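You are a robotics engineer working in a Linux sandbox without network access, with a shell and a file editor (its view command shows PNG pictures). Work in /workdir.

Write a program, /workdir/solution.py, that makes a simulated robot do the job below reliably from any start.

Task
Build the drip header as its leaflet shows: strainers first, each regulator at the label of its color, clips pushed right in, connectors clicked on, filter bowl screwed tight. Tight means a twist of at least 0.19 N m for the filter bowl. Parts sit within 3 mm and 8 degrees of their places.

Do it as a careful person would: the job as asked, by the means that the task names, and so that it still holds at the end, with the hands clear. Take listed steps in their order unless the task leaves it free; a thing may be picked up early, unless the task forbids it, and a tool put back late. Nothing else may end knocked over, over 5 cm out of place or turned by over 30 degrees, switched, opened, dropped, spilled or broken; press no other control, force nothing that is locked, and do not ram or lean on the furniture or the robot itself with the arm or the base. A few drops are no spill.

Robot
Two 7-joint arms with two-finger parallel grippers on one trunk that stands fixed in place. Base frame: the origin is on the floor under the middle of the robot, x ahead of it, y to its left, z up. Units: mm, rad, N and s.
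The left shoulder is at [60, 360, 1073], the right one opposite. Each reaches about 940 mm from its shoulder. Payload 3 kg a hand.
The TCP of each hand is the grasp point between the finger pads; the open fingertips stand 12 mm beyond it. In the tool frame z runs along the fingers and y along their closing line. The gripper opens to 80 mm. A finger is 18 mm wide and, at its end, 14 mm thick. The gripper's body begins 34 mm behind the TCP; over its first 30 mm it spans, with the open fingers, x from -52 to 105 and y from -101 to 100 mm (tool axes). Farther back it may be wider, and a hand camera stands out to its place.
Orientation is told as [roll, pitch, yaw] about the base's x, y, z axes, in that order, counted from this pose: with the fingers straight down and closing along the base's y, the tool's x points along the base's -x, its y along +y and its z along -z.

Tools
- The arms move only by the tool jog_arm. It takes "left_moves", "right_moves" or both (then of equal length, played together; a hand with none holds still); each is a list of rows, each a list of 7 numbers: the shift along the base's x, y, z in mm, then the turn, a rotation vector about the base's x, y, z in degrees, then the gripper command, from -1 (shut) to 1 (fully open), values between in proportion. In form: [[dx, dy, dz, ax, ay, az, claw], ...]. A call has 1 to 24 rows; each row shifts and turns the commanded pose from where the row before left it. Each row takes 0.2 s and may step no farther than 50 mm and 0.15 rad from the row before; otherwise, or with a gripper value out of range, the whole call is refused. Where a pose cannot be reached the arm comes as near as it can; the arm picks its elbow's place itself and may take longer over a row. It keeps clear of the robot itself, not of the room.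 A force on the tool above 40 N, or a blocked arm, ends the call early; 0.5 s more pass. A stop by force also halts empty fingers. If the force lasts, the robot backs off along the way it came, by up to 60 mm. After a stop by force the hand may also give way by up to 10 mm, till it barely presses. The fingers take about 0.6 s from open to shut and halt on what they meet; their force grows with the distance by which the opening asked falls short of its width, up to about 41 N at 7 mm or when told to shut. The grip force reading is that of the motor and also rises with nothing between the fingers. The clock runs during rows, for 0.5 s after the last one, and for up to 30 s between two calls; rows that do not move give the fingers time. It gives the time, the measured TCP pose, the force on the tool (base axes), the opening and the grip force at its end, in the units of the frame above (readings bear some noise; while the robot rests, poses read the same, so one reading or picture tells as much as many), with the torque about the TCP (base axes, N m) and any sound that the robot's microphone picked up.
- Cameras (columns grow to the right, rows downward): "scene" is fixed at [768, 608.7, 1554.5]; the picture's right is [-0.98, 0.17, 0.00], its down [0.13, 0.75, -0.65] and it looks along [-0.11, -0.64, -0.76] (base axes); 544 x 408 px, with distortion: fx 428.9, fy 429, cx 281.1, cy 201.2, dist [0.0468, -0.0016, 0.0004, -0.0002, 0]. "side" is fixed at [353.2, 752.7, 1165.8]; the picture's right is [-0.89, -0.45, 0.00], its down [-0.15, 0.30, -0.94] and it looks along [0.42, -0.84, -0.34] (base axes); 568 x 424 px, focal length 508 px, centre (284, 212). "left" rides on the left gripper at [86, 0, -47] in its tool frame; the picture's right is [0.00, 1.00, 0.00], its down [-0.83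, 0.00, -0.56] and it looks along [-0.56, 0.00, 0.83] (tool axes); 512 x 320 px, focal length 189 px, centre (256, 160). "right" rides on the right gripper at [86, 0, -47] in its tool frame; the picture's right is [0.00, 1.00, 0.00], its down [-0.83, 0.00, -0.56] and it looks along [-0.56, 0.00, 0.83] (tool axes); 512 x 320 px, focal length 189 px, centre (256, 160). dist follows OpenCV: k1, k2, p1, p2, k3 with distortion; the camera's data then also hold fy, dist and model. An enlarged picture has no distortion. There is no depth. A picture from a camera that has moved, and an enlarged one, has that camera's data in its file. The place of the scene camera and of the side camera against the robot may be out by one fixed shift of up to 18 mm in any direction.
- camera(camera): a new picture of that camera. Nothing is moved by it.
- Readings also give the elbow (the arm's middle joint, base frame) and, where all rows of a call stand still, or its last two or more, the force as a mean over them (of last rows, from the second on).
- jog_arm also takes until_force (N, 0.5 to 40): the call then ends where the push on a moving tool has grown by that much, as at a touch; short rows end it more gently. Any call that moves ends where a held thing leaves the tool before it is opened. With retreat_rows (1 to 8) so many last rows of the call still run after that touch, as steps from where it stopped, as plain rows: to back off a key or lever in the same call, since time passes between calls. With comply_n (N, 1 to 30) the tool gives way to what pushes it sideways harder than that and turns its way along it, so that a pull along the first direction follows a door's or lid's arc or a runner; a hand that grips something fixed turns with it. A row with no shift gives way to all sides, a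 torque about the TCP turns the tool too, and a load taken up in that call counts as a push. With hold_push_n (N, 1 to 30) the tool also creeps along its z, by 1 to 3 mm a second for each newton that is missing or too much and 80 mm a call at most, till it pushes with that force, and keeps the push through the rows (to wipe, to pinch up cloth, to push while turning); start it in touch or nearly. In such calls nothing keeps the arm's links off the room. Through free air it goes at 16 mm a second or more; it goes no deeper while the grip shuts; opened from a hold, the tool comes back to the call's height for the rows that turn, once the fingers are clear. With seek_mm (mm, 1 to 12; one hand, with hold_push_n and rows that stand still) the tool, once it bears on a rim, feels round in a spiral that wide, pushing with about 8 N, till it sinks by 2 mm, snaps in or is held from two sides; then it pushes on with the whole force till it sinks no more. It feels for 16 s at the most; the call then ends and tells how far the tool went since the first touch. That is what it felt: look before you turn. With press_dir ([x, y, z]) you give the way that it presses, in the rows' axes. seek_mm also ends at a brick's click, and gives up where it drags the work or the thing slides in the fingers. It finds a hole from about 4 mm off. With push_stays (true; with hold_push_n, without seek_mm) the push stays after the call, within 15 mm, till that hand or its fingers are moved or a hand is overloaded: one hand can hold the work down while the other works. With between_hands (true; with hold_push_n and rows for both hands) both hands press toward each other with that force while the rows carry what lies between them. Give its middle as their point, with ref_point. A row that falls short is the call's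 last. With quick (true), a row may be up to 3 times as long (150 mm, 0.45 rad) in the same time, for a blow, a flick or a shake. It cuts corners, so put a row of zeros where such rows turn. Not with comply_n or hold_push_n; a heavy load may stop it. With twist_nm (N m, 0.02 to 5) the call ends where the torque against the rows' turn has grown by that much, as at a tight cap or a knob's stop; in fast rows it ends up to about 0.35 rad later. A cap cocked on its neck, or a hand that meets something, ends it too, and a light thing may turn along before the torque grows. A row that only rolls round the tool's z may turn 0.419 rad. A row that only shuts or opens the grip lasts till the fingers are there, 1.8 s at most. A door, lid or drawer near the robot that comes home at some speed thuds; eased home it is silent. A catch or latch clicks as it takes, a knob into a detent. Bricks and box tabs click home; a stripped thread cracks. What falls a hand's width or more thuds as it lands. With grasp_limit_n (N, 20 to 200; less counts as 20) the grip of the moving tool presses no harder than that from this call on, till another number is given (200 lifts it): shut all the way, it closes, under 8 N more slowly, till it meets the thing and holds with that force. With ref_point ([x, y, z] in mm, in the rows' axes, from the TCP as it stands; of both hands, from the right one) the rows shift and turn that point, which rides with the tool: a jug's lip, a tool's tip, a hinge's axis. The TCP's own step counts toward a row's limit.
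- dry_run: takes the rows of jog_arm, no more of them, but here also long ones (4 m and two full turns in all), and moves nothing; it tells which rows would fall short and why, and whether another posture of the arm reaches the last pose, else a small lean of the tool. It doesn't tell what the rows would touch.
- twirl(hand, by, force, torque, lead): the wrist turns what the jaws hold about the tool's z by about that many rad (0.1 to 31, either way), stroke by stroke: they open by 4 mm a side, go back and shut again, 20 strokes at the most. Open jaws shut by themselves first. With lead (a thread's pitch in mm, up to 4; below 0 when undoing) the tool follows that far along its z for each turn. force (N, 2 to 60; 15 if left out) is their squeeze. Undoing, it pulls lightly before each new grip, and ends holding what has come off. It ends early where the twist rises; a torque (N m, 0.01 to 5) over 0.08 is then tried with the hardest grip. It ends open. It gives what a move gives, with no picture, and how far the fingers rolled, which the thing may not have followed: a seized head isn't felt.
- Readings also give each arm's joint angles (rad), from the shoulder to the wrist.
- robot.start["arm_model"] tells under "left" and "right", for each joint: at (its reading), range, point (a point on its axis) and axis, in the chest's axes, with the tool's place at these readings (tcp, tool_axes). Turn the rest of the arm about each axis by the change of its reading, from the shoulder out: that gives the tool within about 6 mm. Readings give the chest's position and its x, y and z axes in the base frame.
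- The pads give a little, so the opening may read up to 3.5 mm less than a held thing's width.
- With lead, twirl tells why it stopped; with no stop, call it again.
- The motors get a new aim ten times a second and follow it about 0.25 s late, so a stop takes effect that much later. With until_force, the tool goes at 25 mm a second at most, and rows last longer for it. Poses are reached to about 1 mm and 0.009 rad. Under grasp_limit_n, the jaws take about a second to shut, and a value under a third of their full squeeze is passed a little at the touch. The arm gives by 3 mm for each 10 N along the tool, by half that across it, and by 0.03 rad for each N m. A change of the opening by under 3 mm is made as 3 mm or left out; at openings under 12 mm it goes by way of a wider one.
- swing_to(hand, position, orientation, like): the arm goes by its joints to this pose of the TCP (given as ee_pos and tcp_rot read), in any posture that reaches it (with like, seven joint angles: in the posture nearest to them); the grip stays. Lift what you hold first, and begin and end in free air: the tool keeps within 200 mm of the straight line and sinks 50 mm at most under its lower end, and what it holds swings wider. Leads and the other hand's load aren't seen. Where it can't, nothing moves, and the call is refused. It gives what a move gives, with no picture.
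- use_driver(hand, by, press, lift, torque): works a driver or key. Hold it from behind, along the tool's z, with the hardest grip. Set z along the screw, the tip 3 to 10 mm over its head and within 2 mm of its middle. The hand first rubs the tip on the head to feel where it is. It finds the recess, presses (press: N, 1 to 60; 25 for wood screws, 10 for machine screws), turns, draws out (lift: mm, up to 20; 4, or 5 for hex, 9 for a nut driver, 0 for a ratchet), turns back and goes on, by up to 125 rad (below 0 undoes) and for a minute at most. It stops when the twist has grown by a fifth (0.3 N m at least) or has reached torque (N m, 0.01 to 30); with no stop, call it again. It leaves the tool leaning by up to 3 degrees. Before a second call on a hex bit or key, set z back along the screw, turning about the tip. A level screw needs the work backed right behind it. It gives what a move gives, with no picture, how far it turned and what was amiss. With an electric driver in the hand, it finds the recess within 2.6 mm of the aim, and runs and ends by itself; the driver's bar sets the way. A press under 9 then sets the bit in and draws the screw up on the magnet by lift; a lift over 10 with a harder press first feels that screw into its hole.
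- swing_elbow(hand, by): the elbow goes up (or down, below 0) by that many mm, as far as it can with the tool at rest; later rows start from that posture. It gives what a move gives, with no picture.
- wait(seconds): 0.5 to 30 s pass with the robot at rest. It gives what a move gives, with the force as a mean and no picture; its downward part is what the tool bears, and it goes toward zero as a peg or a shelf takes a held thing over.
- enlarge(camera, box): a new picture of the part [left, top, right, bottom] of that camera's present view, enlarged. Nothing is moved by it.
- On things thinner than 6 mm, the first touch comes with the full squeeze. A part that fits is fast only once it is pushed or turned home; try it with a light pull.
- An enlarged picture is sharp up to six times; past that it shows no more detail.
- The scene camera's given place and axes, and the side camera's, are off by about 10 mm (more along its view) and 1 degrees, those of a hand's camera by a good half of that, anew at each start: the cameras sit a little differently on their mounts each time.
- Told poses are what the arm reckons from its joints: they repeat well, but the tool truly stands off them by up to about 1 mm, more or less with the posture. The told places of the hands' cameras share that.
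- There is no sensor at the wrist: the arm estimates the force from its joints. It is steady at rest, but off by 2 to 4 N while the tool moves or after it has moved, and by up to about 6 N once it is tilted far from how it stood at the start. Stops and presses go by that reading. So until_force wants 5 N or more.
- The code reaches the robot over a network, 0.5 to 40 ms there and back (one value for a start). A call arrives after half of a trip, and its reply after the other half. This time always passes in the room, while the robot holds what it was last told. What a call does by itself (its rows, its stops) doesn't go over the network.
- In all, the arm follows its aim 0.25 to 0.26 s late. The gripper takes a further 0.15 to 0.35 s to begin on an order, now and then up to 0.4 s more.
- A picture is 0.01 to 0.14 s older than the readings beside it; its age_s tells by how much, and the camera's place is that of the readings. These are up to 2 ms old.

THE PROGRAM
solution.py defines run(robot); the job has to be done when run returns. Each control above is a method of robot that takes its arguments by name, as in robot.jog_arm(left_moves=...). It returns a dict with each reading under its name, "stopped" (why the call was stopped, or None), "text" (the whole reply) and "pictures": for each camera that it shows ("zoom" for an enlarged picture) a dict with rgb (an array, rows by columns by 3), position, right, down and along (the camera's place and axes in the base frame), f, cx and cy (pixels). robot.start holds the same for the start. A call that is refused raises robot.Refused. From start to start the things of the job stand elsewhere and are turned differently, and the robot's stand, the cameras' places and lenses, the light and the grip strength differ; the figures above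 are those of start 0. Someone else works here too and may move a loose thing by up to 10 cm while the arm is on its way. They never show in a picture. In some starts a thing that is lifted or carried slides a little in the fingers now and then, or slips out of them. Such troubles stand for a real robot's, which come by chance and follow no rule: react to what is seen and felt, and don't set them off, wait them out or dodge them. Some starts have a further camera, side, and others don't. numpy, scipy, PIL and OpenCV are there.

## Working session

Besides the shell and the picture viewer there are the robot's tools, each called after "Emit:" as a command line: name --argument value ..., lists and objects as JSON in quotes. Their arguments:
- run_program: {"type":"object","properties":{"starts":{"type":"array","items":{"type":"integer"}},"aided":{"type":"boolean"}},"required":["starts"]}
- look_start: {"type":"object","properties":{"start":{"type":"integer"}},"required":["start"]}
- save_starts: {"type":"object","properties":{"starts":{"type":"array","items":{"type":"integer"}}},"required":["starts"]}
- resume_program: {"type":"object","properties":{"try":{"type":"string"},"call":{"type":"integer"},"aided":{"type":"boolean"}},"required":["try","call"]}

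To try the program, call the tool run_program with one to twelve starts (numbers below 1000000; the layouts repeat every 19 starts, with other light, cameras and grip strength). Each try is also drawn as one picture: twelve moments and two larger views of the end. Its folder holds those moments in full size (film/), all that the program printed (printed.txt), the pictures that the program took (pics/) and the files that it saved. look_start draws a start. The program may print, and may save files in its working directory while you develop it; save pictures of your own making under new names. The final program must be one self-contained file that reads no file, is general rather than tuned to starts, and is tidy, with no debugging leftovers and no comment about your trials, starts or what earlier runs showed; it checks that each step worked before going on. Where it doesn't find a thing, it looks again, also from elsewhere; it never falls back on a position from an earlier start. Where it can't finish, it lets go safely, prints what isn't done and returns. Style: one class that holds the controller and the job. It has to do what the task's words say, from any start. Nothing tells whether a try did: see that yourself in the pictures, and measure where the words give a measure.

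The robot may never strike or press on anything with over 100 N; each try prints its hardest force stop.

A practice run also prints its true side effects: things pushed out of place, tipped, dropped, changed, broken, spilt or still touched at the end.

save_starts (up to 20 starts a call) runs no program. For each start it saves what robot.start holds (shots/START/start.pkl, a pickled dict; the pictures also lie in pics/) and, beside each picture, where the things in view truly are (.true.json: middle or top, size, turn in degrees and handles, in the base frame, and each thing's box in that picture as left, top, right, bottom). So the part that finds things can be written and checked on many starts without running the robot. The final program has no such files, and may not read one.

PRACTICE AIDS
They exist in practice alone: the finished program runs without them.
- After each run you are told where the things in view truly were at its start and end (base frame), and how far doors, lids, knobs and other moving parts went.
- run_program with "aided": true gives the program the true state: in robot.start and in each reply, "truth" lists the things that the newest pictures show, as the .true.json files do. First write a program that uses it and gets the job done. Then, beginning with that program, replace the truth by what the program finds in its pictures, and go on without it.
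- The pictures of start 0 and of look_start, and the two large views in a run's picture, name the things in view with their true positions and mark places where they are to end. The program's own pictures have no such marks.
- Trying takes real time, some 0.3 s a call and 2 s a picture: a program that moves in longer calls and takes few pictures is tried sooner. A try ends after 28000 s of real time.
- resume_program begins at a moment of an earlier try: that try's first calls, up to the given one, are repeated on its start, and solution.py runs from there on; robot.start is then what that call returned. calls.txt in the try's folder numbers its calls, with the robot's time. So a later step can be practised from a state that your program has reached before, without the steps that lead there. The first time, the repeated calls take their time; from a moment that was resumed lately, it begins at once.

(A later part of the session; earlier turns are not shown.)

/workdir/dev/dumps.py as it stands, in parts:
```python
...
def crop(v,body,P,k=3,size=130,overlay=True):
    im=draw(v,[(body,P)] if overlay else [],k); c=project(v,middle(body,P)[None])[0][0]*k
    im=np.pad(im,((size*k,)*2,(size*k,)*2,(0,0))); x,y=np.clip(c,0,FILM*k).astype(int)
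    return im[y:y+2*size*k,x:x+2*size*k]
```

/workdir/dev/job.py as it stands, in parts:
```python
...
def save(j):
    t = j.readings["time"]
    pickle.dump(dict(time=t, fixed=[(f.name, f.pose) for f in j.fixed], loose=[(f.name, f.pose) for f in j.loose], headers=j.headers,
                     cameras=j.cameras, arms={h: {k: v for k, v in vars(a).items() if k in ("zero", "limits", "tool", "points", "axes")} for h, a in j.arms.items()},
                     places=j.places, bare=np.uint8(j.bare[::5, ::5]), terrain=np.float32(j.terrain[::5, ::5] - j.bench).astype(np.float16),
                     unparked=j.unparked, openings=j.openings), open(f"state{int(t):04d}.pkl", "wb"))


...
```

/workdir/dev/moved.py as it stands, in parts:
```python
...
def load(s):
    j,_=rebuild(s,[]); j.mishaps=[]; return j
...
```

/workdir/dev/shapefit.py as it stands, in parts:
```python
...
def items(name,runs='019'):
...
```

Emit:
run_program --starts '[95,97,98,99,100,101,102,103,104,105,106,107]'

```text
start 95: the program ran to its end; ended at 1219 s after 625 calls; force stops 0; side effects: none; picture: runs/049_start95/film.png
truly, at the start (base frame, mm): mesh strainer middle [715.0, 183.0, 769.0], turned -63.0 degrees; green flow regulator middle [877.0, -457.0, 777.0], turned -88.0 degrees; locking clip middle [592.0, 121.0, 749.0], turned -57.0 degrees; mesh strainer middle [607.0, 186.0, 769.0], turned 81.0 degrees; red flow regulator middle [723.0, -318.0, 781.0], turned -90.0 degrees; locking clip middle [599.0, 5.0, 749.0], turned -123.0 degrees; mesh strainer middle [653.0, 240.0, 769.0], turned 64.0 degrees; yellow flow regulator middle [787.0, -318.0, 781.0], turned -90.0 degrees; locking clip middle [618.0, -90.0, 749.0], turned 16.0 degrees; mesh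 strainer middle [621.0, 308.0, 769.0], turned -49.0 degrees; blue flow regulator middle [723.0, -382.0, 781.0], turned -90.0 degrees; locking clip middle [615.0, -186.0, 749.0], turned 68.0 degrees; filter screen middle [725.0, 282.0, 770.0], turned -137.0 degrees; hose connector middle [707.0, -256.0, 753.0], turned 77.0 degrees; hose connector middle [634.0, -339.0, 753.0], turned 130.0 degrees; hose connector middle [613.0, -266.0, 753.0], turned 15.0 degrees
truly, at the end (base frame, mm): mesh strainer middle [775.0, -136.0, 813.0], turned -69.0 degrees; green flow regulator middle [775.0, -5.0, 840.0], turned -60.0 degrees; locking clip middle [762.0, -200.0, 825.0], turned -91.0 degrees; mesh strainer middle [775.0, -201.0, 813.0], turned 51.0 degrees; red flow regulator middle [775.0, -69.0, 840.0], turned 13.0 degrees; locking clip middle [762.0, -5.0, 825.0], turned -91.0 degrees; mesh strainer middle [775.0, -5.0, 813.0], turned 40.0 degrees; yellow flow regulator middle [775.0, -135.0, 840.0], turned 165.0 degrees; locking clip middle [763.0, -135.0, 825.0], turned -90.0 degrees; mesh strainer middle [775.0, -70.0, 813.0], turned 102.0 degrees; blue flow regulator middle [775.0, -200.0, 840.0], turned 143.0 degrees; locking clip middle [762.0, -70.0, 825.0], turned -90.0 degrees; filter screen middle [774.0, 85.0, 838.0], turned 65.0 degrees; hose connector middle [775.0, -200.0, 881.0], turned -159.0 degrees; hose connector middle [775.0, -69.0, 881.0], turned 80.0 degrees; hose connector middle [775.0, -135.0, 881.0], turned 81.0 degrees
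The drip header is built.

start 97: the program ran to its end; ended at 1202 s after 613 calls; force stops 0; side effects: none; picture: runs/049_start97/film.png
truly, at the start (base frame, mm): mesh strainer middle [661.0, 253.0, 769.0], turned 113.0 degrees; green flow regulator middle [881.0, -188.0, 777.0], turned 70.0 degrees; locking clip middle [669.0, 175.0, 749.0], turned -45.0 degrees; mesh strainer middle [573.0, 259.0, 769.0], turned -92.0 degrees; red flow regulator middle [716.0, -111.0, 777.0], turned 164.0 degrees; locking clip middle [571.0, 199.0, 749.0], turned -6.0 degrees; mesh strainer middle [670.0, 430.0, 769.0], turned -8.0 degrees; yellow flow regulator middle [787.0, -168.0, 781.0], turned -90.0 degrees; locking clip middle [648.0, 64.0, 749.0], turned -96.0 degrees; mesh strainer middle [645.0, 552.0, 769.0], turned 107.0 degrees; blue flow regulator middle [833.0, -281.0, 777.0], turned 171.0 degrees; locking clip middle [636.0, -9.0, 749.0], turned 77.0 degrees; filter screen middle [584.0, 371.0, 770.0], turned -116.0 degrees; hose connector middle [645.0, -92.0, 753.0], turned -120.0 degrees; hose connector middle [604.0, -170.0, 753.0], turned 157.0 degrees; hose connector middle [661.0, -238.0, 753.0], turned 16.0 degrees
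truly, at the end (base frame, mm): mesh strainer middle [775.0, 145.0, 813.0], turned 98.0 degrees; green flow regulator middle [775.0, 146.0, 840.0], turned 101.0 degrees; locking clip middle [763.0, 15.0, 825.0], turned -90.0 degrees; mesh strainer middle [775.0, 15.0, 813.0], turned -110.0 degrees; red flow regulator middle [775.0, 80.0, 840.0], turned 165.0 degrees; locking clip middle [763.0, -50.0, 825.0], turned -89.0 degrees; mesh strainer middle [776.0, -50.0, 813.0], turned 134.0 degrees; yellow flow regulator middle [775.0, 15.0, 840.0], turned 4.0 degrees; locking clip middle [762.0, 80.0, 825.0], turned -89.0 degrees; mesh strainer middle [775.0, 80.0, 813.0], turned -109.0 degrees; blue flow regulator middle [775.0, -49.0, 840.0], turned -171.0 degrees; locking clip middle [763.0, 145.0, 825.0], turned -91.0 degrees; filter screen middle [775.0, 236.0, 838.0], turned 51.0 degrees; hose connector middle [775.0, -49.0, 881.0], turned 80.0 degrees; hose connector middle [775.0, 146.0, 881.0], turned 98.0 degrees; hose connector middle [775.0, 80.0, 881.0], turned 91.0 degrees
The drip header is built.

start 98: the program ran to its end; ended at 1194 s after 592 calls; force stops 0; side effects: none; picture: runs/049_start98/film.png
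truly, at the start (base frame, mm): mesh strainer middle [559.0, -2.0, 769.0], turned 85.0 degrees; green flow regulator middle [830.0, -415.0, 777.0], turned 43.0 degrees; locking clip middle [642.0, 52.0, 749.0], turned 106.0 degrees; mesh strainer middle [612.0, 115.0, 769.0], turned -74.0 degrees; red flow regulator middle [723.0, -368.0, 781.0], turned -90.0 degrees; locking clip middle [614.0, -72.0, 749.0], turned 16.0 degrees; mesh strainer middle [661.0, 130.0, 769.0], turned 36.0 degrees; yellow flow regulator middle [786.0, -326.0, 777.0], turned 54.0 degrees; locking clip middle [643.0, -144.0, 749.0], turned -79.0 degrees; mesh strainer middle [689.0, 214.0, 769.0], turned -107.0 degrees; blue flow regulator middle [723.0, -432.0, 781.0], turned -90.0 degrees; locking clip middle [595.0, -198.0, 749.0], turned -104.0 degrees; filter screen middle [679.0, -50.0, 770.0], turned -3.0 degrees; hose connector middle [681.0, -253.0, 753.0], turned 7.0 degrees; hose connector middle [648.0, -343.0, 753.0], turned 107.0 degrees; hose connector middle [581.0, -370.0, 753.0], turned -131.0 degrees
truly, at the end (base frame, mm): mesh strainer middle [775.0, -250.0, 813.0], turned -116.0 degrees; green flow regulator middle [776.0, -55.0, 840.0], turned 81.0 degrees; locking clip middle [762.0, -185.0, 825.0], turned -89.0 degrees; mesh strainer middle [776.0, -55.0, 813.0], turned 97.0 degrees; red flow regulator middle [774.0, -119.0, 840.0], turned 118.0 degrees; locking clip middle [762.0, -250.0, 825.0], turned -90.0 degrees; mesh strainer middle [775.0, -120.0, 813.0], turned 17.0 degrees; yellow flow regulator middle [776.0, -185.0, 840.0], turned -69.0 degrees; locking clip middle [762.0, -120.0, 825.0], turned -89.0 degrees; mesh strainer middle [775.0,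 -185.0, 813.0], turned -138.0 degrees; blue flow regulator middle [775.0, -251.0, 840.0], turned 144.0 degrees; locking clip middle [763.0, -55.0, 825.0], turned -89.0 degrees; filter screen middle [774.0, 35.0, 838.0], turned 10.0 degrees; hose connector middle [775.0, -251.0, 881.0], turned -160.0 degrees; hose connector middle [776.0, -55.0, 881.0], turned 78.0 degrees; hose connector middle [776.0, -185.0, 881.0], turned -161.0 degrees
The drip header is built.

start 99: the program ran to its end; ended at 1307 s after 656 calls; force stops 0; side effects: none; picture: runs/049_start99/film.png
truly, at the start (base frame, mm): mesh strainer middle [692.0, 186.0, 769.0], turned -60.0 degrees; green flow regulator middle [802.0, -534.0, 777.0], turned -48.0 degrees; locking clip middle [659.0, 39.0, 749.0], turned 134.0 degrees; mesh strainer middle [659.0, 105.0, 769.0], turned 164.0 degrees; red flow regulator middle [705.0, -322.0, 777.0], turned 153.0 degrees; locking clip middle [592.0, -51.0, 749.0], turned 169.0 degrees; mesh strainer middle [574.0, 115.0, 769.0], turned -70.0 degrees; yellow flow regulator middle [763.0, -326.0, 777.0], turned 111.0 degrees; locking clip middle [662.0, -112.0, 749.0], turned -16.0 degrees; mesh strainer middle [650.0, 268.0, 769.0], turned -118.0 degrees; blue flow regulator middle [601.0, -526.0, 777.0], turned 104.0 degrees; locking clip middle [669.0, -199.0, 749.0], turned -6.0 degrees; filter screen middle [804.0, 308.0, 770.0], turned 122.0 degrees; hose connector middle [589.0, -217.0, 753.0], turned 96.0 degrees; hose connector middle [625.0, -291.0, 753.0], turned -21.0 degrees; hose connector middle [603.0, -435.0, 753.0], turned -178.0 degrees
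truly, at the end (base frame, mm): mesh strainer middle [775.0, -186.0, 813.0], turned -87.0 degrees; green flow regulator middle [775.0, -55.0, 840.0], turned -13.0 degrees; locking clip middle [763.0, -55.0, 825.0], turned -90.0 degrees; mesh strainer middle [775.0, -250.0, 813.0], turned 133.0 degrees; red flow regulator middle [776.0, -120.0, 840.0], turned 26.0 degrees; locking clip middle [762.0, -120.0, 825.0], turned -90.0 degrees; mesh strainer middle [775.0, -120.0, 813.0], turned 109.0 degrees; yellow flow regulator middle [776.0, -185.0, 840.0], turned 3.0 degrees; locking clip middle [763.0, -250.0, 825.0], turned -90.0 degrees; mesh strainer middle [775.0, -55.0, 813.0], turned 43.0 degrees; blue flow regulator middle [775.0, -250.0, 840.0], turned -48.0 degrees; locking clip middle [762.0, -185.0, 825.0], turned -90.0 degrees; filter screen middle [775.0, 36.0, 838.0], turned 103.0 degrees; hose connector middle [775.0, -55.0, 881.0], turned 80.0 degrees; hose connector middle [776.0, -120.0, 881.0], turned -160.0 degrees; hose connector middle [775.0, -250.0, 881.0], turned -158.0 degrees
Setback: the clip is not where it was
The drip header is built.

start 100: the program ran to its end; ended at 1364 s after 674 calls; force stops 1, the hardest at 40 N; side effects: none; picture: runs/049_start100/film.png
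truly, at the start (base frame, mm): mesh strainer middle [618.0, 148.0, 769.0], turned -48.0 degrees; green flow regulator middle [877.0, -350.0, 777.0], turned 45.0 degrees; locking clip middle [683.0, 108.0, 749.0], turned 50.0 degrees; mesh strainer middle [630.0, 190.0, 769.0], turned 167.0 degrees; red flow regulator middle [723.0, -268.0, 781.0], turned -90.0 degrees; locking clip middle [655.0, 43.0, 749.0], turned 75.0 degrees; mesh strainer middle [739.0, 317.0, 769.0], turned 166.0 degrees; yellow flow regulator middle [787.0, -268.0, 781.0], turned -90.0 degrees; locking clip middle [608.0, -42.0, 749.0], turned 140.0 degrees; mesh strainer middle [715.0, 265.0, 769.0], turned 94.0 degrees; blue flow regulator middle [723.0, -332.0, 781.0], turned -90.0 degrees; locking clip middle [571.0, -169.0, 749.0], turned 165.0 degrees; filter screen middle [730.0, 416.0, 770.0], turned 21.0 degrees; hose connector middle [641.0, -120.0, 753.0], turned 127.0 degrees; hose connector middle [636.0, -220.0, 753.0], turned 0.0 degrees; hose connector middle [585.0, -284.0, 753.0], turned -141.0 degrees
truly, at the end (base frame, mm): mesh strainer middle [774.0, 45.0, 813.0], turned -69.0 degrees; green flow regulator middle [775.0, 45.0, 840.0], turned 43.0 degrees; locking clip middle [762.0, 45.0, 825.0], turned -89.0 degrees; mesh strainer middle [775.0, -20.0, 813.0], turned -25.0 degrees; red flow regulator middle [775.0, -21.0, 840.0], turned 26.0 degrees; locking clip middle [763.0, -151.0, 825.0], turned -88.0 degrees; mesh strainer middle [775.0, -150.0, 813.0], turned 63.0 degrees; yellow flow regulator middle [775.0, -86.0, 840.0], turned -148.0 degrees; locking clip middle [762.0, -85.0, 825.0], turned -91.0 degrees; mesh strainer middle [775.0, -85.0, 813.0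], turned -138.0 degrees; blue flow regulator middle [776.0, -150.0, 840.0], turned 132.0 degrees; locking clip middle [763.0, -20.0, 825.0], turned -90.0 degrees; filter screen middle [775.0, 135.0, 838.0], turned -144.0 degrees; hose connector middle [776.0, -150.0, 881.0], turned -159.0 degrees; hose connector middle [775.0, 45.0, 881.0], turned 102.0 degrees; hose connector middle [775.0, -86.0, 881.0], turned 78.0 degrees
The drip header is built.

start 101: the program ran to its end; ended at 1290 s after 637 calls; force stops 0; side effects: none; picture: runs/049_start101/film.png
truly, at the start (base frame, mm): mesh strainer middle [608.0, 152.0, 769.0], turned -108.0 degrees; green flow regulator middle [871.0, -425.0, 777.0], turned -10.0 degrees; locking clip middle [659.0, 80.0, 749.0], turned -110.0 degrees; mesh strainer middle [675.0, 201.0, 769.0], turned -93.0 degrees; red flow regulator middle [735.0, -263.0, 767.0], turned 144.0 degrees; locking clip middle [645.0, 12.0, 749.0], turned -149.0 degrees; mesh strainer middle [751.0, 182.0, 769.0], turned 159.0 degrees; yellow flow regulator middle [825.0, -340.0, 777.0], turned -47.0 degrees; locking clip middle [682.0, -77.0, 749.0], turned 170.0 degrees; mesh strainer middle [613.0, 246.0, 769.0], turned 148.0 degrees; blue flow regulator middle [769.0, -483.0, 754.0], turned -176.0 degrees; locking clip middle [617.0, -147.0, 749.0], turned -93.0 degrees; filter screen middle [930.0, 279.0, 770.0], turned -176.0 degrees; hose connector middle [585.0, -248.0, 753.0], turned 63.0 degrees; hose connector middle [681.0, -286.0, 753.0], turned 22.0 degrees; hose connector middle [640.0, -383.0, 753.0], turned -82.0 degrees
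truly, at the end (base frame, mm): mesh strainer middle [775.0, -135.0, 813.0], turned 37.0 degrees; green flow regulator middle [775.0, -5.0, 840.0], turned 28.0 degrees; locking clip middle [763.0, -5.0, 825.0], turned -90.0 degrees; mesh strainer middle [775.0, -5.0, 813.0], turned -115.0 degrees; red flow regulator middle [775.0, -70.0, 840.0], turned 77.0 degrees; locking clip middle [763.0, -200.0, 825.0], turned -90.0 degrees; mesh strainer middle [775.0, -200.0, 813.0], turned 112.0 degrees; yellow flow regulator middle [775.0, -135.0, 840.0], turned -21.0 degrees; locking clip middle [762.0, -134.0, 825.0], turned -90.0 degrees; mesh strainer middle [774.0, -70.0, 813.0], turned -52.0 degrees; blue flow regulator middle [776.0, -200.0, 840.0], turned -47.0 degrees; locking clip middle [763.0, -70.0, 825.0], turned -88.0 degrees; filter screen middle [774.0, 85.0, 838.0], turned 165.0 degrees; hose connector middle [775.0, -5.0, 881.0], turned 101.0 degrees; hose connector middle [775.0, -70.0, 881.0], turned 80.0 degrees; hose connector middle [776.0, -200.0, 881.0], turned -170.0 degrees
Setback: the right arm was stopped: stopped in row 5 (right hand): the held thing left the tool; the commanded pose is now the measured one
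The drip header is built.

start 102: the program ran to its end; ended at 1203 s after 600 calls; force stops 1, the hardest at 40 N; side effects: none; picture: runs/049_start102/film.png
truly, at the start (base frame, mm): mesh strainer middle [577.0, 65.0, 769.0], turned 155.0 degrees; green flow regulator middle [814.0, -459.0, 777.0], turned -102.0 degrees; locking clip middle [643.0, 77.0, 749.0], turned -134.0 degrees; mesh strainer middle [751.0, 236.0, 769.0], turned -88.0 degrees; red flow regulator middle [723.0, -318.0, 781.0], turned -90.0 degrees; locking clip middle [616.0, -11.0, 749.0], turned -98.0 degrees; mesh strainer middle [613.0, 172.0, 769.0], turned -89.0 degrees; yellow flow regulator middle [864.0, -251.0, 754.0], turned -21.0 degrees; locking clip middle [588.0, -73.0, 749.0], turned 2.0 degrees; mesh strainer middle [702.0, 260.0, 769.0], turned 139.0 degrees; blue flow regulator middle [748.0, -477.0, 754.0], turned -2.0 degrees; locking clip middle [587.0, -165.0, 749.0], turned 35.0 degrees; filter screen middle [831.0, 331.0, 770.0], turned -171.0 degrees; hose connector middle [671.0, -156.0, 753.0], turned -56.0 degrees; hose connector middle [640.0, -291.0, 753.0], turned -3.0 degrees; hose connector middle [583.0, -258.0, 753.0], turned 179.0 degrees
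truly, at the end (base frame, mm): mesh strainer middle [775.0, -70.0, 813.0], turned -25.0 degrees; green flow regulator middle [774.0, -5.0, 840.0], turned -70.0 degrees; locking clip middle [762.0, -5.0, 825.0], turned -90.0 degrees; mesh strainer middle [775.0, -135.0, 813.0], turned -123.0 degrees; red flow regulator middle [775.0, -70.0, 840.0], turned 73.0 degrees; locking clip middle [763.0, -70.0, 825.0], turned -89.0 degrees; mesh strainer middle [775.0, -5.0, 813.0], turned -115.0 degrees; yellow flow regulator middle [775.0, -136.0, 840.0], turned 88.0 degrees; locking clip middle [763.0, -135.0, 825.0], turned -90.0 degrees; mesh strainer middle [775.0, -201.0, 813.0], turned -154.0 degrees; blue flow regulator middle [776.0, -200.0, 840.0], turned 178.0 degrees; locking clip middle [762.0, -200.0, 825.0], turned -90.0 degrees; filter screen middle [775.0, 86.0, 838.0], turned -107.0 degrees; hose connector middle [775.0, -70.0, 881.0], turned 89.0 degrees; hose connector middle [776.0, -200.0, 881.0], turned -161.0 degrees; hose connector middle [775.0, -5.0, 881.0], turned 122.0 degrees
The drip header is built.

start 103: the program ran to its end; ended at 1196 s after 598 calls; force stops 0; side effects: none; picture: runs/049_start103/film.png
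truly, at the start (base frame, mm): mesh strainer middle [632.0, 220.0, 769.0], turned -131.0 degrees; green flow regulator middle [925.0, -331.0, 777.0], turned -29.0 degrees; locking clip middle [706.0, 192.0, 749.0], turned -168.0 degrees; mesh strainer middle [677.0, 329.0, 769.0], turned -1.0 degrees; red flow regulator middle [773.0, -218.0, 781.0], turned -90.0 degrees; locking clip middle [646.0, 123.0, 749.0], turned -179.0 degrees; mesh strainer middle [739.0, 297.0, 769.0], turned -161.0 degrees; yellow flow regulator middle [837.0, -218.0, 781.0], turned -90.0 degrees; locking clip middle [699.0, 1.0, 749.0], turned 134.0 degrees; mesh strainer middle [742.0, 436.0, 769.0], turned -47.0 degrees; blue flow regulator middle [773.0, -282.0, 781.0], turned -90.0 degrees; locking clip middle [658.0, -107.0, 749.0], turned 65.0 degrees; filter screen middle [655.0, 387.0, 770.0], turned -102.0 degrees; hose connector middle [684.0, -162.0, 753.0], turned -93.0 degrees; hose connector middle [689.0, -223.0, 753.0], turned -162.0 degrees; hose connector middle [656.0, -300.0, 753.0], turned -34.0 degrees
truly, at the end (base frame, mm): mesh strainer middle [825.0, 31.0, 813.0], turned 39.0 degrees; green flow regulator middle [825.0, 95.0, 840.0], turned -21.0 degrees; locking clip middle [812.0, 29.0, 825.0], turned -89.0 degrees; mesh strainer middle [825.0, -35.0, 813.0], turned 157.0 degrees; red flow regulator middle [825.0, 30.0, 840.0], turned -71.0 degrees; locking clip middle [813.0, -36.0, 825.0], turned -90.0 degrees; mesh strainer middle [825.0, -101.0, 813.0], turned -65.0 degrees; yellow flow regulator middle [825.0, -35.0, 840.0], turned -157.0 degrees; locking clip middle [813.0, -100.0, 825.0], turned -88.0 degrees; mesh strainer middle [825.0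, 95.0, 813.0], turned 155.0 degrees; blue flow regulator middle [825.0, -100.0, 840.0], turned 171.0 degrees; locking clip middle [813.0, 95.0, 825.0], turned -89.0 degrees; filter screen middle [825.0, 185.0, 838.0], turned 62.0 degrees; hose connector middle [825.0, -100.0, 881.0], turned 78.0 degrees; hose connector middle [825.0, 95.0, 881.0], turned 91.0 degrees; hose connector middle [825.0, 30.0, 881.0], turned 121.0 degrees
The drip header is built.

start 104: the program ran to its end; ended at 1337 s after 661 calls; force stops 0; side effects: none; picture: runs/049_start104/film.png
truly, at the start (base frame, mm): mesh strainer middle [602.0, 183.0, 769.0], turned -132.0 degrees; green flow regulator middle [838.0, -361.0, 777.0], turned -139.0 degrees; locking clip middle [663.0, 72.0, 749.0], turned 48.0 degrees; mesh strainer middle [606.0, 238.0, 769.0], turned -101.0 degrees; red flow regulator middle [723.0, -268.0, 781.0], turned -90.0 degrees; locking clip middle [573.0, 30.0, 749.0], turned -132.0 degrees; mesh strainer middle [684.0, 288.0, 769.0], turned -173.0 degrees; yellow flow regulator middle [757.0, -224.0, 777.0], turned 177.0 degrees; locking clip middle [595.0, -37.0, 749.0], turned -70.0 degrees; mesh strainer middle [581.0, 362.0, 769.0], turned 95.0 degrees; blue flow regulator middle [723.0, -332.0, 781.0], turned -90.0 degrees; locking clip middle [579.0, -174.0, 749.0], turned 44.0 degrees; filter screen middle [889.0, 360.0, 770.0], turned 53.0 degrees; hose connector middle [681.0, -97.0, 753.0], turned -36.0 degrees; hose connector middle [631.0, -244.0, 753.0], turned -177.0 degrees; hose connector middle [657.0, -353.0, 753.0], turned 80.0 degrees
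truly, at the end (base frame, mm): mesh strainer middle [774.0, -150.0, 813.0], turned -81.0 degrees; green flow regulator middle [775.0, 45.0, 840.0], turned -135.0 degrees; locking clip middle [763.0, -151.0, 825.0], turned -89.0 degrees; mesh strainer middle [776.0, -20.0, 813.0], turned 60.0 degrees; red flow regulator middle [775.0, -21.0, 840.0], turned 96.0 degrees; locking clip middle [762.0, -85.0, 825.0], turned -90.0 degrees; mesh strainer middle [776.0, 45.0, 813.0], turned -6.0 degrees; yellow flow regulator middle [775.0, -85.0, 840.0], turned 76.0 degrees; locking clip middle [762.0, -20.0, 825.0], turned -91.0 degrees; mesh strainer middle [775.0, -85.0, 813.0], turned -110.0 degrees; blue flow regulator middle [774.0, -150.0, 840.0], turned 131.0 degrees; locking clip middle [762.0, 45.0, 825.0], turned -91.0 degrees; filter screen middle [775.0, 135.0, 838.0], turned 26.0 degrees; hose connector middle [774.0, -150.0, 881.0], turned 45.0 degrees; hose connector middle [775.0, -85.0, 881.0], turned -174.0 degrees; hose connector middle [775.0, 45.0, 881.0], turned 90.0 degrees
Setback: the left arm was stopped: stopped in row 4 (left hand): the held thing left the tool; the commanded pose is now the measured one
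The drip header is built.

start 105: the program ran to its end; ended at 1573 s after 787 calls; force stops 0; side effects: none; picture: runs/049_start105/film.png
truly, at the start (base frame, mm): mesh strainer middle [671.0, 54.0, 769.0], turned 41.0 degrees; green flow regulator middle [874.0, -347.0, 777.0], turned -27.0 degrees; locking clip middle [604.0, 111.0, 749.0], turned -35.0 degrees; mesh strainer middle [621.0, 182.0, 769.0], turned -95.0 degrees; red flow regulator middle [691.0, -271.0, 777.0], turned -19.0 degrees; locking clip middle [601.0, 40.0, 749.0], turned -81.0 degrees; mesh strainer middle [703.0, 339.0, 769.0], turned -75.0 degrees; yellow flow regulator middle [763.0, -226.0, 777.0], turned 57.0 degrees; locking clip middle [644.0, -40.0, 749.0], turned 68.0 degrees; mesh strainer middle [726.0, 432.0, 769.0], turned 128.0 degrees; blue flow regulator middle [723.0, -332.0, 781.0], turned -90.0 degrees; locking clip middle [650.0, -114.0, 749.0], turned -100.0 degrees; filter screen middle [666.0, 154.0, 770.0], turned 16.0 degrees; hose connector middle [620.0, -170.0, 753.0], turned 11.0 degrees; hose connector middle [558.0, -258.0, 753.0], turned 80.0 degrees; hose connector middle [657.0, -346.0, 762.0], turned -60.0 degrees
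truly, at the end (base frame, mm): mesh strainer middle [775.0, 45.0, 813.0], turned 40.0 degrees; green flow regulator middle [776.0, 45.0, 840.0], turned -30.0 degrees; locking clip middle [763.0, 45.0, 825.0], turned -90.0 degrees; mesh strainer middle [775.0, -20.0, 813.0], turned 73.0 degrees; red flow regulator middle [776.0, -20.0, 840.0], turned 117.0 degrees; locking clip middle [762.0, -20.0, 825.0], turned -91.0 degrees; mesh strainer middle [775.0, -150.0, 813.0], turned 20.0 degrees; yellow flow regulator middle [775.0, -85.0, 840.0], turned -40.0 degrees; locking clip middle [762.0, -151.0, 825.0], turned -88.0 degrees; mesh strainer middle [775.0, -86.0, 813.0], turned -124.0 degrees; blue flow regulator middle [776.0, -150.0, 840.0], turned 64.0 degrees; locking clip middle [762.0, -86.0, 825.0], turned -89.0 degrees; filter screen middle [775.0, 135.0, 838.0], turned -166.0 degrees; hose connector middle [776.0, -150.0, 881.0], turned -158.0 degrees; hose connector middle [775.0, -85.0, 881.0], turned 132.0 degrees; hose connector middle [776.0, -20.0, 881.0], turned 141.0 degrees
Setback: the right arm was stopped: stopped in row 7 (right hand): the held thing left the tool; the commanded pose is now the measured one
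Setback: the right arm was stopped: stopped in row 7 (right hand): the held thing left the tool; the commanded pose is now the measured one
Setback: the left arm was stopped: stopped in row 6 (left hand): the held thing left the tool; the commanded pose is now the measured one
The drip header is built.

start 106: the program ran to its end; ended at 1401 s after 700 calls; force stops 0; side effects: none; picture: runs/049_start106/film.png
truly, at the start (base frame, mm): mesh strainer middle [640.0, 7.0, 769.0], turned 75.0 degrees; green flow regulator middle [874.0, -320.0, 777.0], turned -34.0 degrees; locking clip middle [697.0, 135.0, 749.0], turned 171.0 degrees; mesh strainer middle [722.0, 218.0, 769.0], turned -118.0 degrees; red flow regulator middle [773.0, -268.0, 781.0], turned -90.0 degrees; locking clip middle [711.0, 74.0, 749.0], turned -96.0 degrees; mesh strainer middle [722.0, 342.0, 769.0], turned 162.0 degrees; yellow flow regulator middle [837.0, -210.0, 777.0], turned -148.0 degrees; locking clip middle [717.0, -7.0, 749.0], turned 7.0 degrees; mesh strainer middle [672.0, 251.0, 769.0], turned 5.0 degrees; blue flow regulator middle [848.0, -421.0, 777.0], turned -176.0 degrees; locking clip middle [691.0, -165.0, 749.0], turned -96.0 degrees; filter screen middle [626.0, 241.0, 770.0], turned 88.0 degrees; hose connector middle [604.0, -136.0, 753.0], turned -114.0 degrees; hose connector middle [713.0, -242.0, 762.0], turned -92.0 degrees; hose connector middle [629.0, -236.0, 753.0], turned 14.0 degrees
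truly, at the end (base frame, mm): mesh strainer middle [825.0, 45.0, 813.0], turned -136.0 degrees; green flow regulator middle [825.0, 45.0, 840.0], turned -10.0 degrees; locking clip middle [812.0, -86.0, 825.0], turned -89.0 degrees; mesh strainer middle [825.0, -86.0, 813.0], turned -18.0 degrees; red flow regulator middle [826.0, -20.0, 840.0], turned -62.0 degrees; locking clip middle [812.0, -150.0, 825.0], turned -89.0 degrees; mesh strainer middle [825.0, -20.0, 813.0], turned -1.0 degrees; yellow flow regulator middle [825.0, -85.0, 840.0], turned 141.0 degrees; locking clip middle [813.0, 45.0, 825.0], turned -89.0 degrees; mesh strainer middle [825.0, -150.0, 813.0], turned -27.0 degrees; blue flow regulator middle [826.0, -150.0, 840.0], turned -159.0 degrees; locking clip middle [812.0, -19.0, 825.0], turned -91.0 degrees; filter screen middle [825.0, 134.0, 838.0], turned -94.0 degrees; hose connector middle [826.0, -150.0, 881.0], turned -179.0 degrees; hose connector middle [826.0, -20.0, 881.0], turned 166.0 degrees; hose connector middle [825.0, -85.0, 881.0], turned 118.0 degrees
Setback: the left arm was stopped: stopped in row 4 (left hand): the held thing left the tool; the commanded pose is now the measured one
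Setback: the left arm was stopped: stopped in row 8 (left hand): the held thing left the tool; the commanded pose is now the measured one
The drip header is built.

start 107: the program ran to its end; ended at 1393 s after 689 calls; force stops 1, the hardest at 40 N; side effects: none; picture: runs/049_start107/film.png
truly, at the start (base frame, mm): mesh strainer middle [630.0, 278.0, 769.0], turned -111.0 degrees; green flow regulator middle [872.0, -181.0, 777.0], turned -103.0 degrees; locking clip middle [673.0, 250.0, 749.0], turned 175.0 degrees; mesh strainer middle [735.0, 280.0, 769.0], turned -89.0 degrees; red flow regulator middle [773.0, -118.0, 781.0], turned -90.0 degrees; locking clip middle [700.0, 167.0, 749.0], turned -99.0 degrees; mesh strainer middle [827.0, 470.0, 769.0], turned -77.0 degrees; yellow flow regulator middle [773.0, -72.0, 754.0], turned -108.0 degrees; locking clip middle [706.0, 115.0, 749.0], turned 89.0 degrees; mesh strainer middle [634.0, 411.0, 769.0], turned 50.0 degrees; blue flow regulator middle [799.0, -322.0, 777.0], turned 150.0 degrees; locking clip middle [719.0, 43.0, 749.0], turned 6.0 degrees; filter screen middle [716.0, 345.0, 770.0], turned -178.0 degrees; hose connector middle [647.0, 66.0, 753.0], turned -78.0 degrees; hose connector middle [722.0, -55.0, 753.0], turned 173.0 degrees; hose connector middle [673.0, -134.0, 753.0], turned 90.0 degrees
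truly, at the end (base frame, mm): mesh strainer middle [825.0, 130.0, 813.0], turned 64.0 degrees; green flow regulator middle [825.0, 195.0, 840.0], turned -50.0 degrees; locking clip middle [812.0, -1.0, 825.0], turned -89.0 degrees; mesh strainer middle [825.0, 195.0, 813.0], turned 174.0 degrees; red flow regulator middle [825.0, 130.0, 840.0], turned -74.0 degrees; locking clip middle [813.0, 195.0, 825.0], turned -90.0 degrees; mesh strainer middle [825.0, 65.0, 813.0], turned -20.0 degrees; yellow flow regulator middle [825.0, 65.0, 840.0], turned 22.0 degrees; locking clip middle [812.0, 64.0, 825.0], turned -89.0 degrees; mesh strainer middle [826.0, 0.0, 813.0], turned -160.0 degrees; blue flow regulator middle [825.0, 0.0, 840.0], turned 173.0 degrees; locking clip middle [812.0, 131.0, 825.0], turned -91.0 degrees; filter screen middle [825.0, 284.0, 838.0], turned -31.0 degrees; hose connector middle [825.0, 65.0, 881.0], turned 111.0 degrees; hose connector middle [825.0, 0.0, 881.0], turned 171.0 degrees; hose connector middle [825.0, 130.0, 881.0], turned 130.0 degrees
The drip header is built.
```

```bash
cd /workdir && ls runs/049_start100 && ls runs/049_start100/film && head -5 runs/049_start100/calls.txt && for s in 100 102 107; do echo == $s; grep -n -i "force\b\|40 N\|stopp" runs/049_start$s/calls.txt | grep -v until_force | head; done; cat dev/pushes.py | head -60
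```

```text
calls.txt
film
film.png
pics
printed.txt
solution.py
00_0s.png
01_33s.png
02_71s.png
03_113s.png
04_206s.png
05_295s.png
06_469s.png
07_648s.png
08_847s.png
09_996s.png
10_1166s.png
11_1364s.png
1 3.0 s jog_arm
2 5.2 s jog_arm
3 10.3 s jog_arm
4 10.3 s enlarge
5 15.7 s jog_arm
== 100
== 102
== 107
import glob,re,collections,numpy as np
D=collections.defaultdict(list)
for f in sorted(glob.glob('/workdir/runs/0[2-9]*/log.txt')):
    kind=None; seq=[]
    for l in open(f):
        w=l.split()
        if not w or (w[0]=='ERRAND' and len(w)<4): continue
        if w[0]=='ERRAND': kind=w[3] if w[3] not in('green','red','yellow','blue') else 'regulator'; seq=[]; t=w[1]
        elif w[0] in('eased','pushed'): seq.append((w[0][0],float(w[1]),'heard' in l))
        elif w[0]=='seated' and seq:
            fits=[tuple(map(float,re.split('[:/]',x))) for x in w[1:5]]
            best=max(fits,key=lambda x:x[2]+x[1]/2-abs(x[0])/100)
            D[kind].append((f.split('/')[-2],t,seq,best)); seq=[]
for k,v in D.items():
    last=np.array([s[2][-1][1] for s in v]); print(k,len(v),'last',np.percentile(last,[0,5,50,95,100]),'clicks',sum(any(x[2] for x in s[2]) for s in v),'eased',np.percentile([s[2][0][1] for s in v],[0,5,50,95,100]),
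       'col',np.percentile([s[3][1] for s in v],[0,2,10,50]).round(2),'edge',np.percentile([s[3][2] for s in v],[0,2,10,50]).round(2))
    for s in v:
        if k!='strainer' and (s[2][-1][1]>2.5 or s[3][0]>2.5 or len(s[2])>3): print('   ',s)
```

View /workdir/runs/049_start105/film.png

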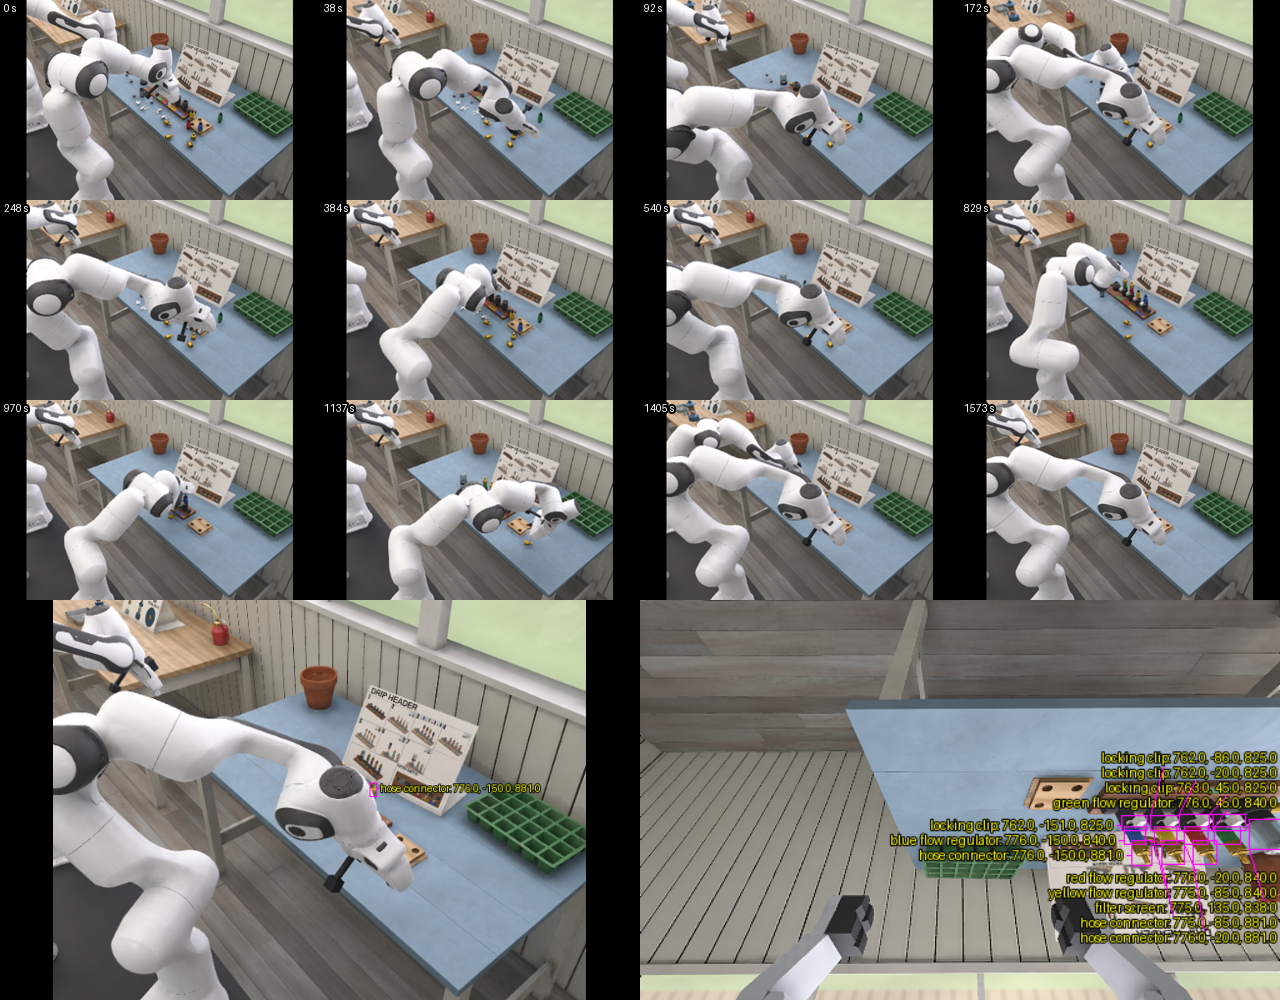

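```bash
cd /workdir && ls runs/049_start100/pics | tail -8; cat dev/bycall.py; python3 - <<'E'
import glob,re
from PIL import Image, ImageDraw
S=[95,97,98,99,100,101,102,103,104,105,106,107]
W=Image.new('RGB',(3*600,4*375))
for i,s in enumerate(S):
    fs=sorted(glob.glob(f'runs/049_start{s}/pics/*zoom*.png'),key=lambda f:int(re.findall(r'(\d+)_',f.split('/')[-1])[0]))
    im=Image.open(fs[-1]).convert('RGB').resize((600,375)); ImageDraw.Draw(im).text((4,4),f'{s} {fs[-1].split("/")[-1]}',fill=(255,0,0))
    W.paste(im,(600*(i%3),375*(i//3)))
W.save('/tmp/last049.png')
E
```

```text
655_zoom.json
655_zoom.png
657_zoom.json
657_zoom.png
728_zoom.json
728_zoom.png
730_zoom.json
730_zoom.png
import sys,glob,cv2,os,numpy as np
from base import montage
def picture(run,call):
    pics=sorted(glob.glob(run+'/pics/*_zoom.png'),key=lambda f:int(os.path.basename(f).split('_')[0]))
    calls=[int(l.split()[0]) for l in open(run+'/calls.txt') if 'enlarge' in l]
    return pics[calls.index(call)]
if __name__=='__main__':
    run=glob.glob(f'/workdir/runs/{sys.argv[2]}*')[0]; ims=[]
    for k in sys.argv[3:]:
        im=cv2.imread(picture(run,int(k)))[...,::-1].copy(); cv2.putText(im,k,(5,20),0,.7,(255,255,0),2); ims.append(im)
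    montage(ims,2 if len(ims) in (2,4) else 3,sys.argv[1])
```

View /tmp/last049.png

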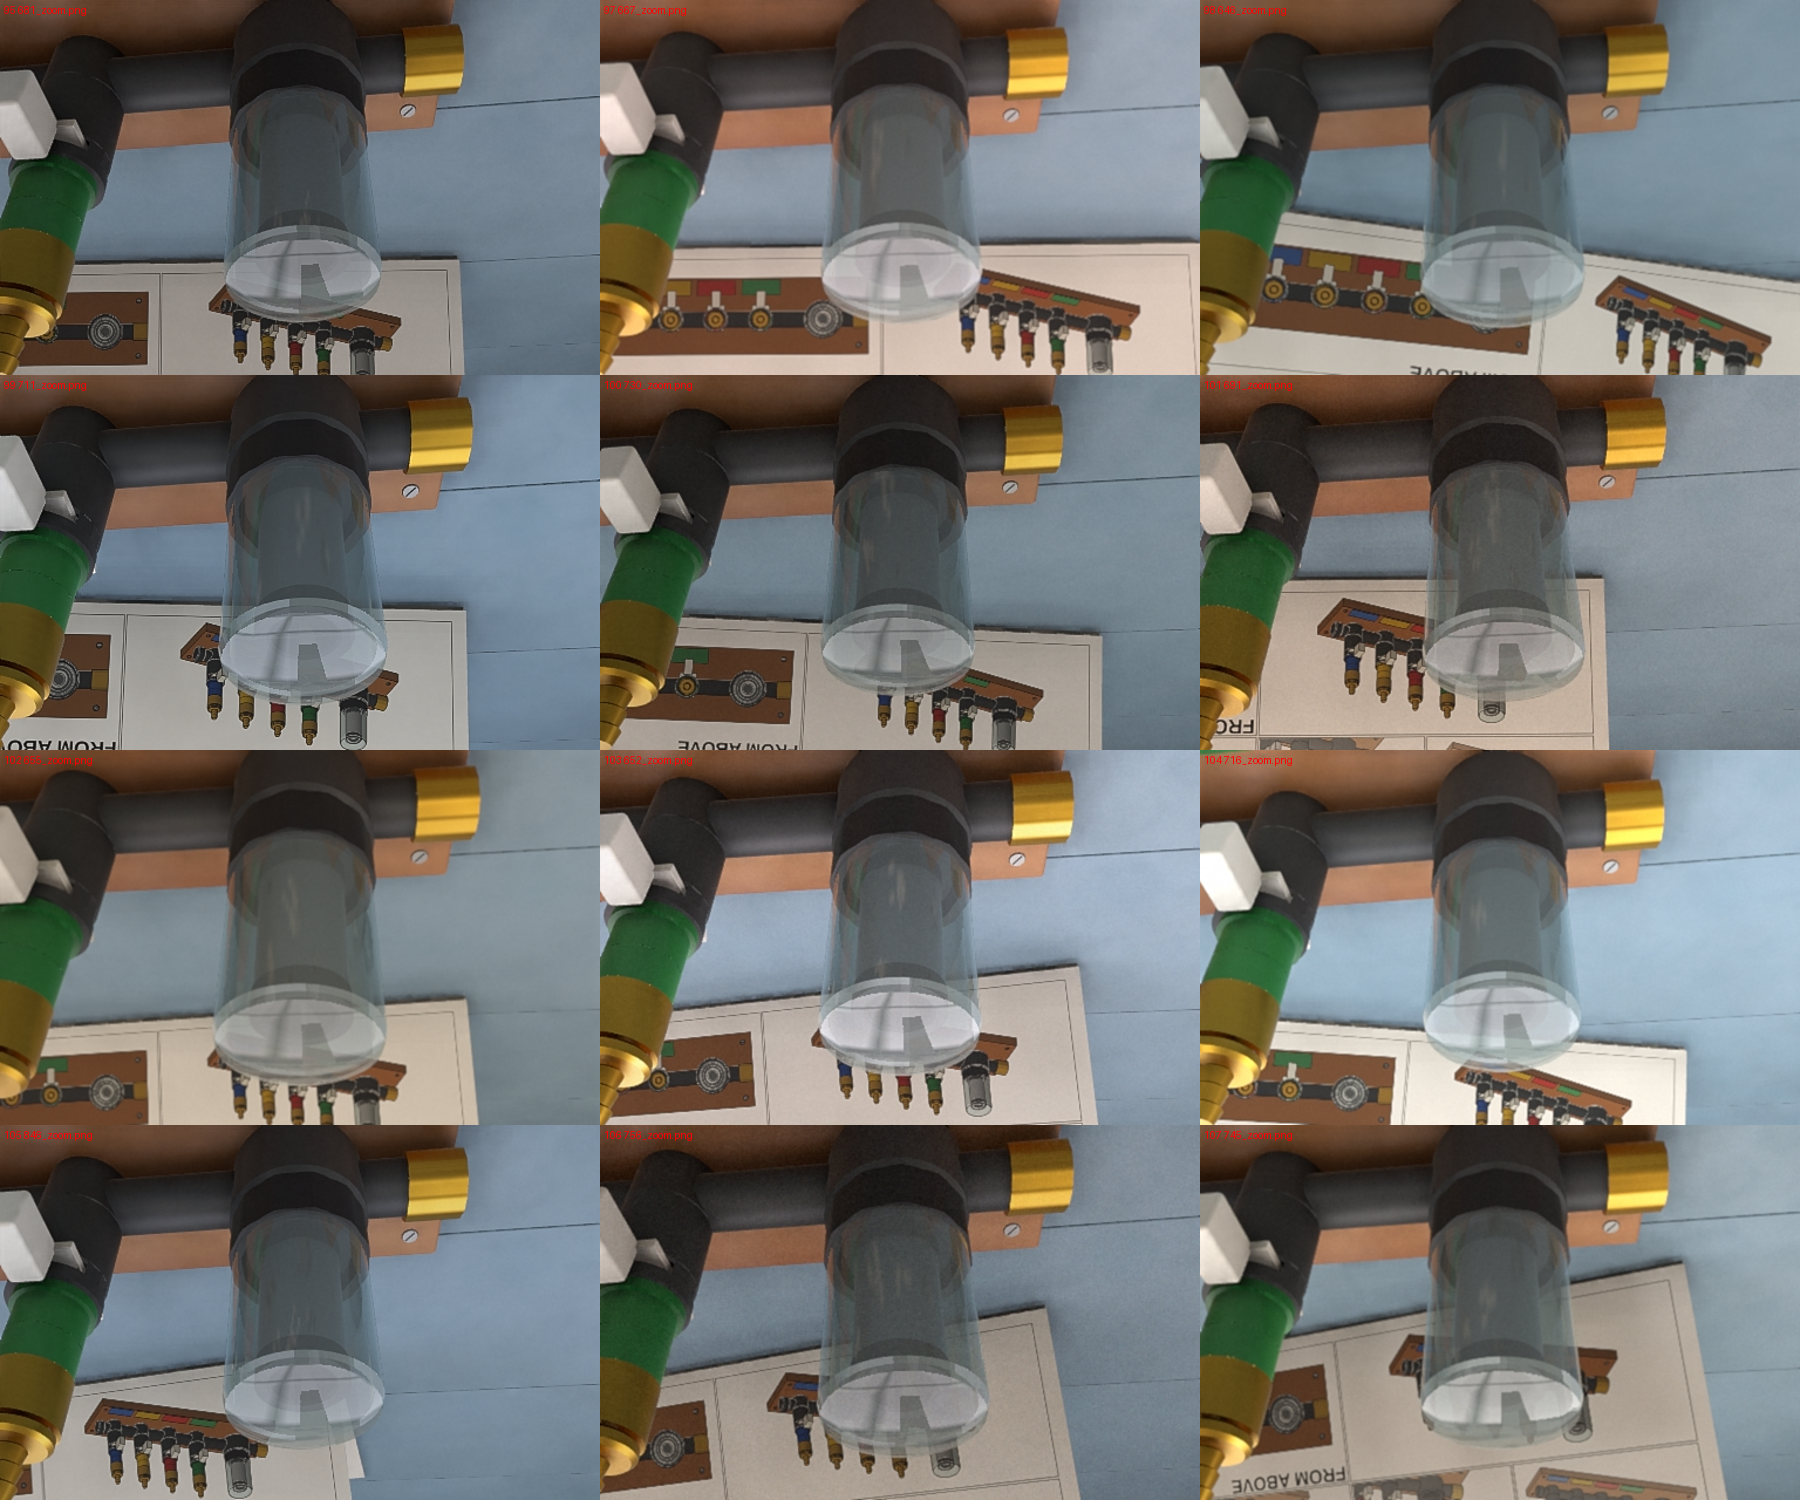

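```bash
cd /workdir && python3 - <<'E'
import glob,re,json,numpy as np
from PIL import Image, ImageDraw
miss={95:(775,-5),97:(775,15),98:(775,-120),99:(775,-185),100:(775,-21),101:(775,-135),102:(775,-135),103:(825,-35),104:(775,-21),105:(775,45),106:(825,45),107:(825,195)}
W=Image.new('RGB',(4*400,3*400))
for i,(s,(x,y)) in enumerate(miss.items()):
    fs=sorted(glob.glob(f'runs/049_start{s}/pics/*zoom*.png'),key=lambda f:int(re.findall(r'(\d+)_',f.split('/')[-1])[0]))
    for f in fs[::-1]:
        c=json.load(open(f[:-4]+'.json'))
        c=c.get('camera',c) if isinstance(c.get('camera',None),dict) else c
        P=np.array([[x,y,z] for z in (850,881,903)])-np.array(c['position'])
        d=P@np.array(c['along']); u=P@np.array(c['right'])/d*c['f']+c['cx']; v=P@np.array(c['down'])/d*c['f']+c['cy']
        im=Image.open(f).convert('RGB')
        if (d>20).all() and (u>25).all() and (u<im.width-25).all() and (v>5).all() and (v<im.height-5).all():
            r=max(60,55*c['f']/d[1]); dr=ImageDraw.Draw(im); dr.ellipse([u[1]-2,v[1]-2,u[1]+2,v[1]+2],fill=(255,0,255))
            im=im.crop((u[1]-r,v[1]-r,u[1]+r,v[1]+r)).resize((400,400)); ImageDraw.Draw(im).text((4,4),f'{s} {f.split("/")[-1]} of {fs[-1].split("/")[-1]}',fill=(255,0,0))
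            W.paste(im,(400*(i%4),400*(i//4))); break
W.save('/tmp/conn049.png')
E
```

```text
(no output)
```

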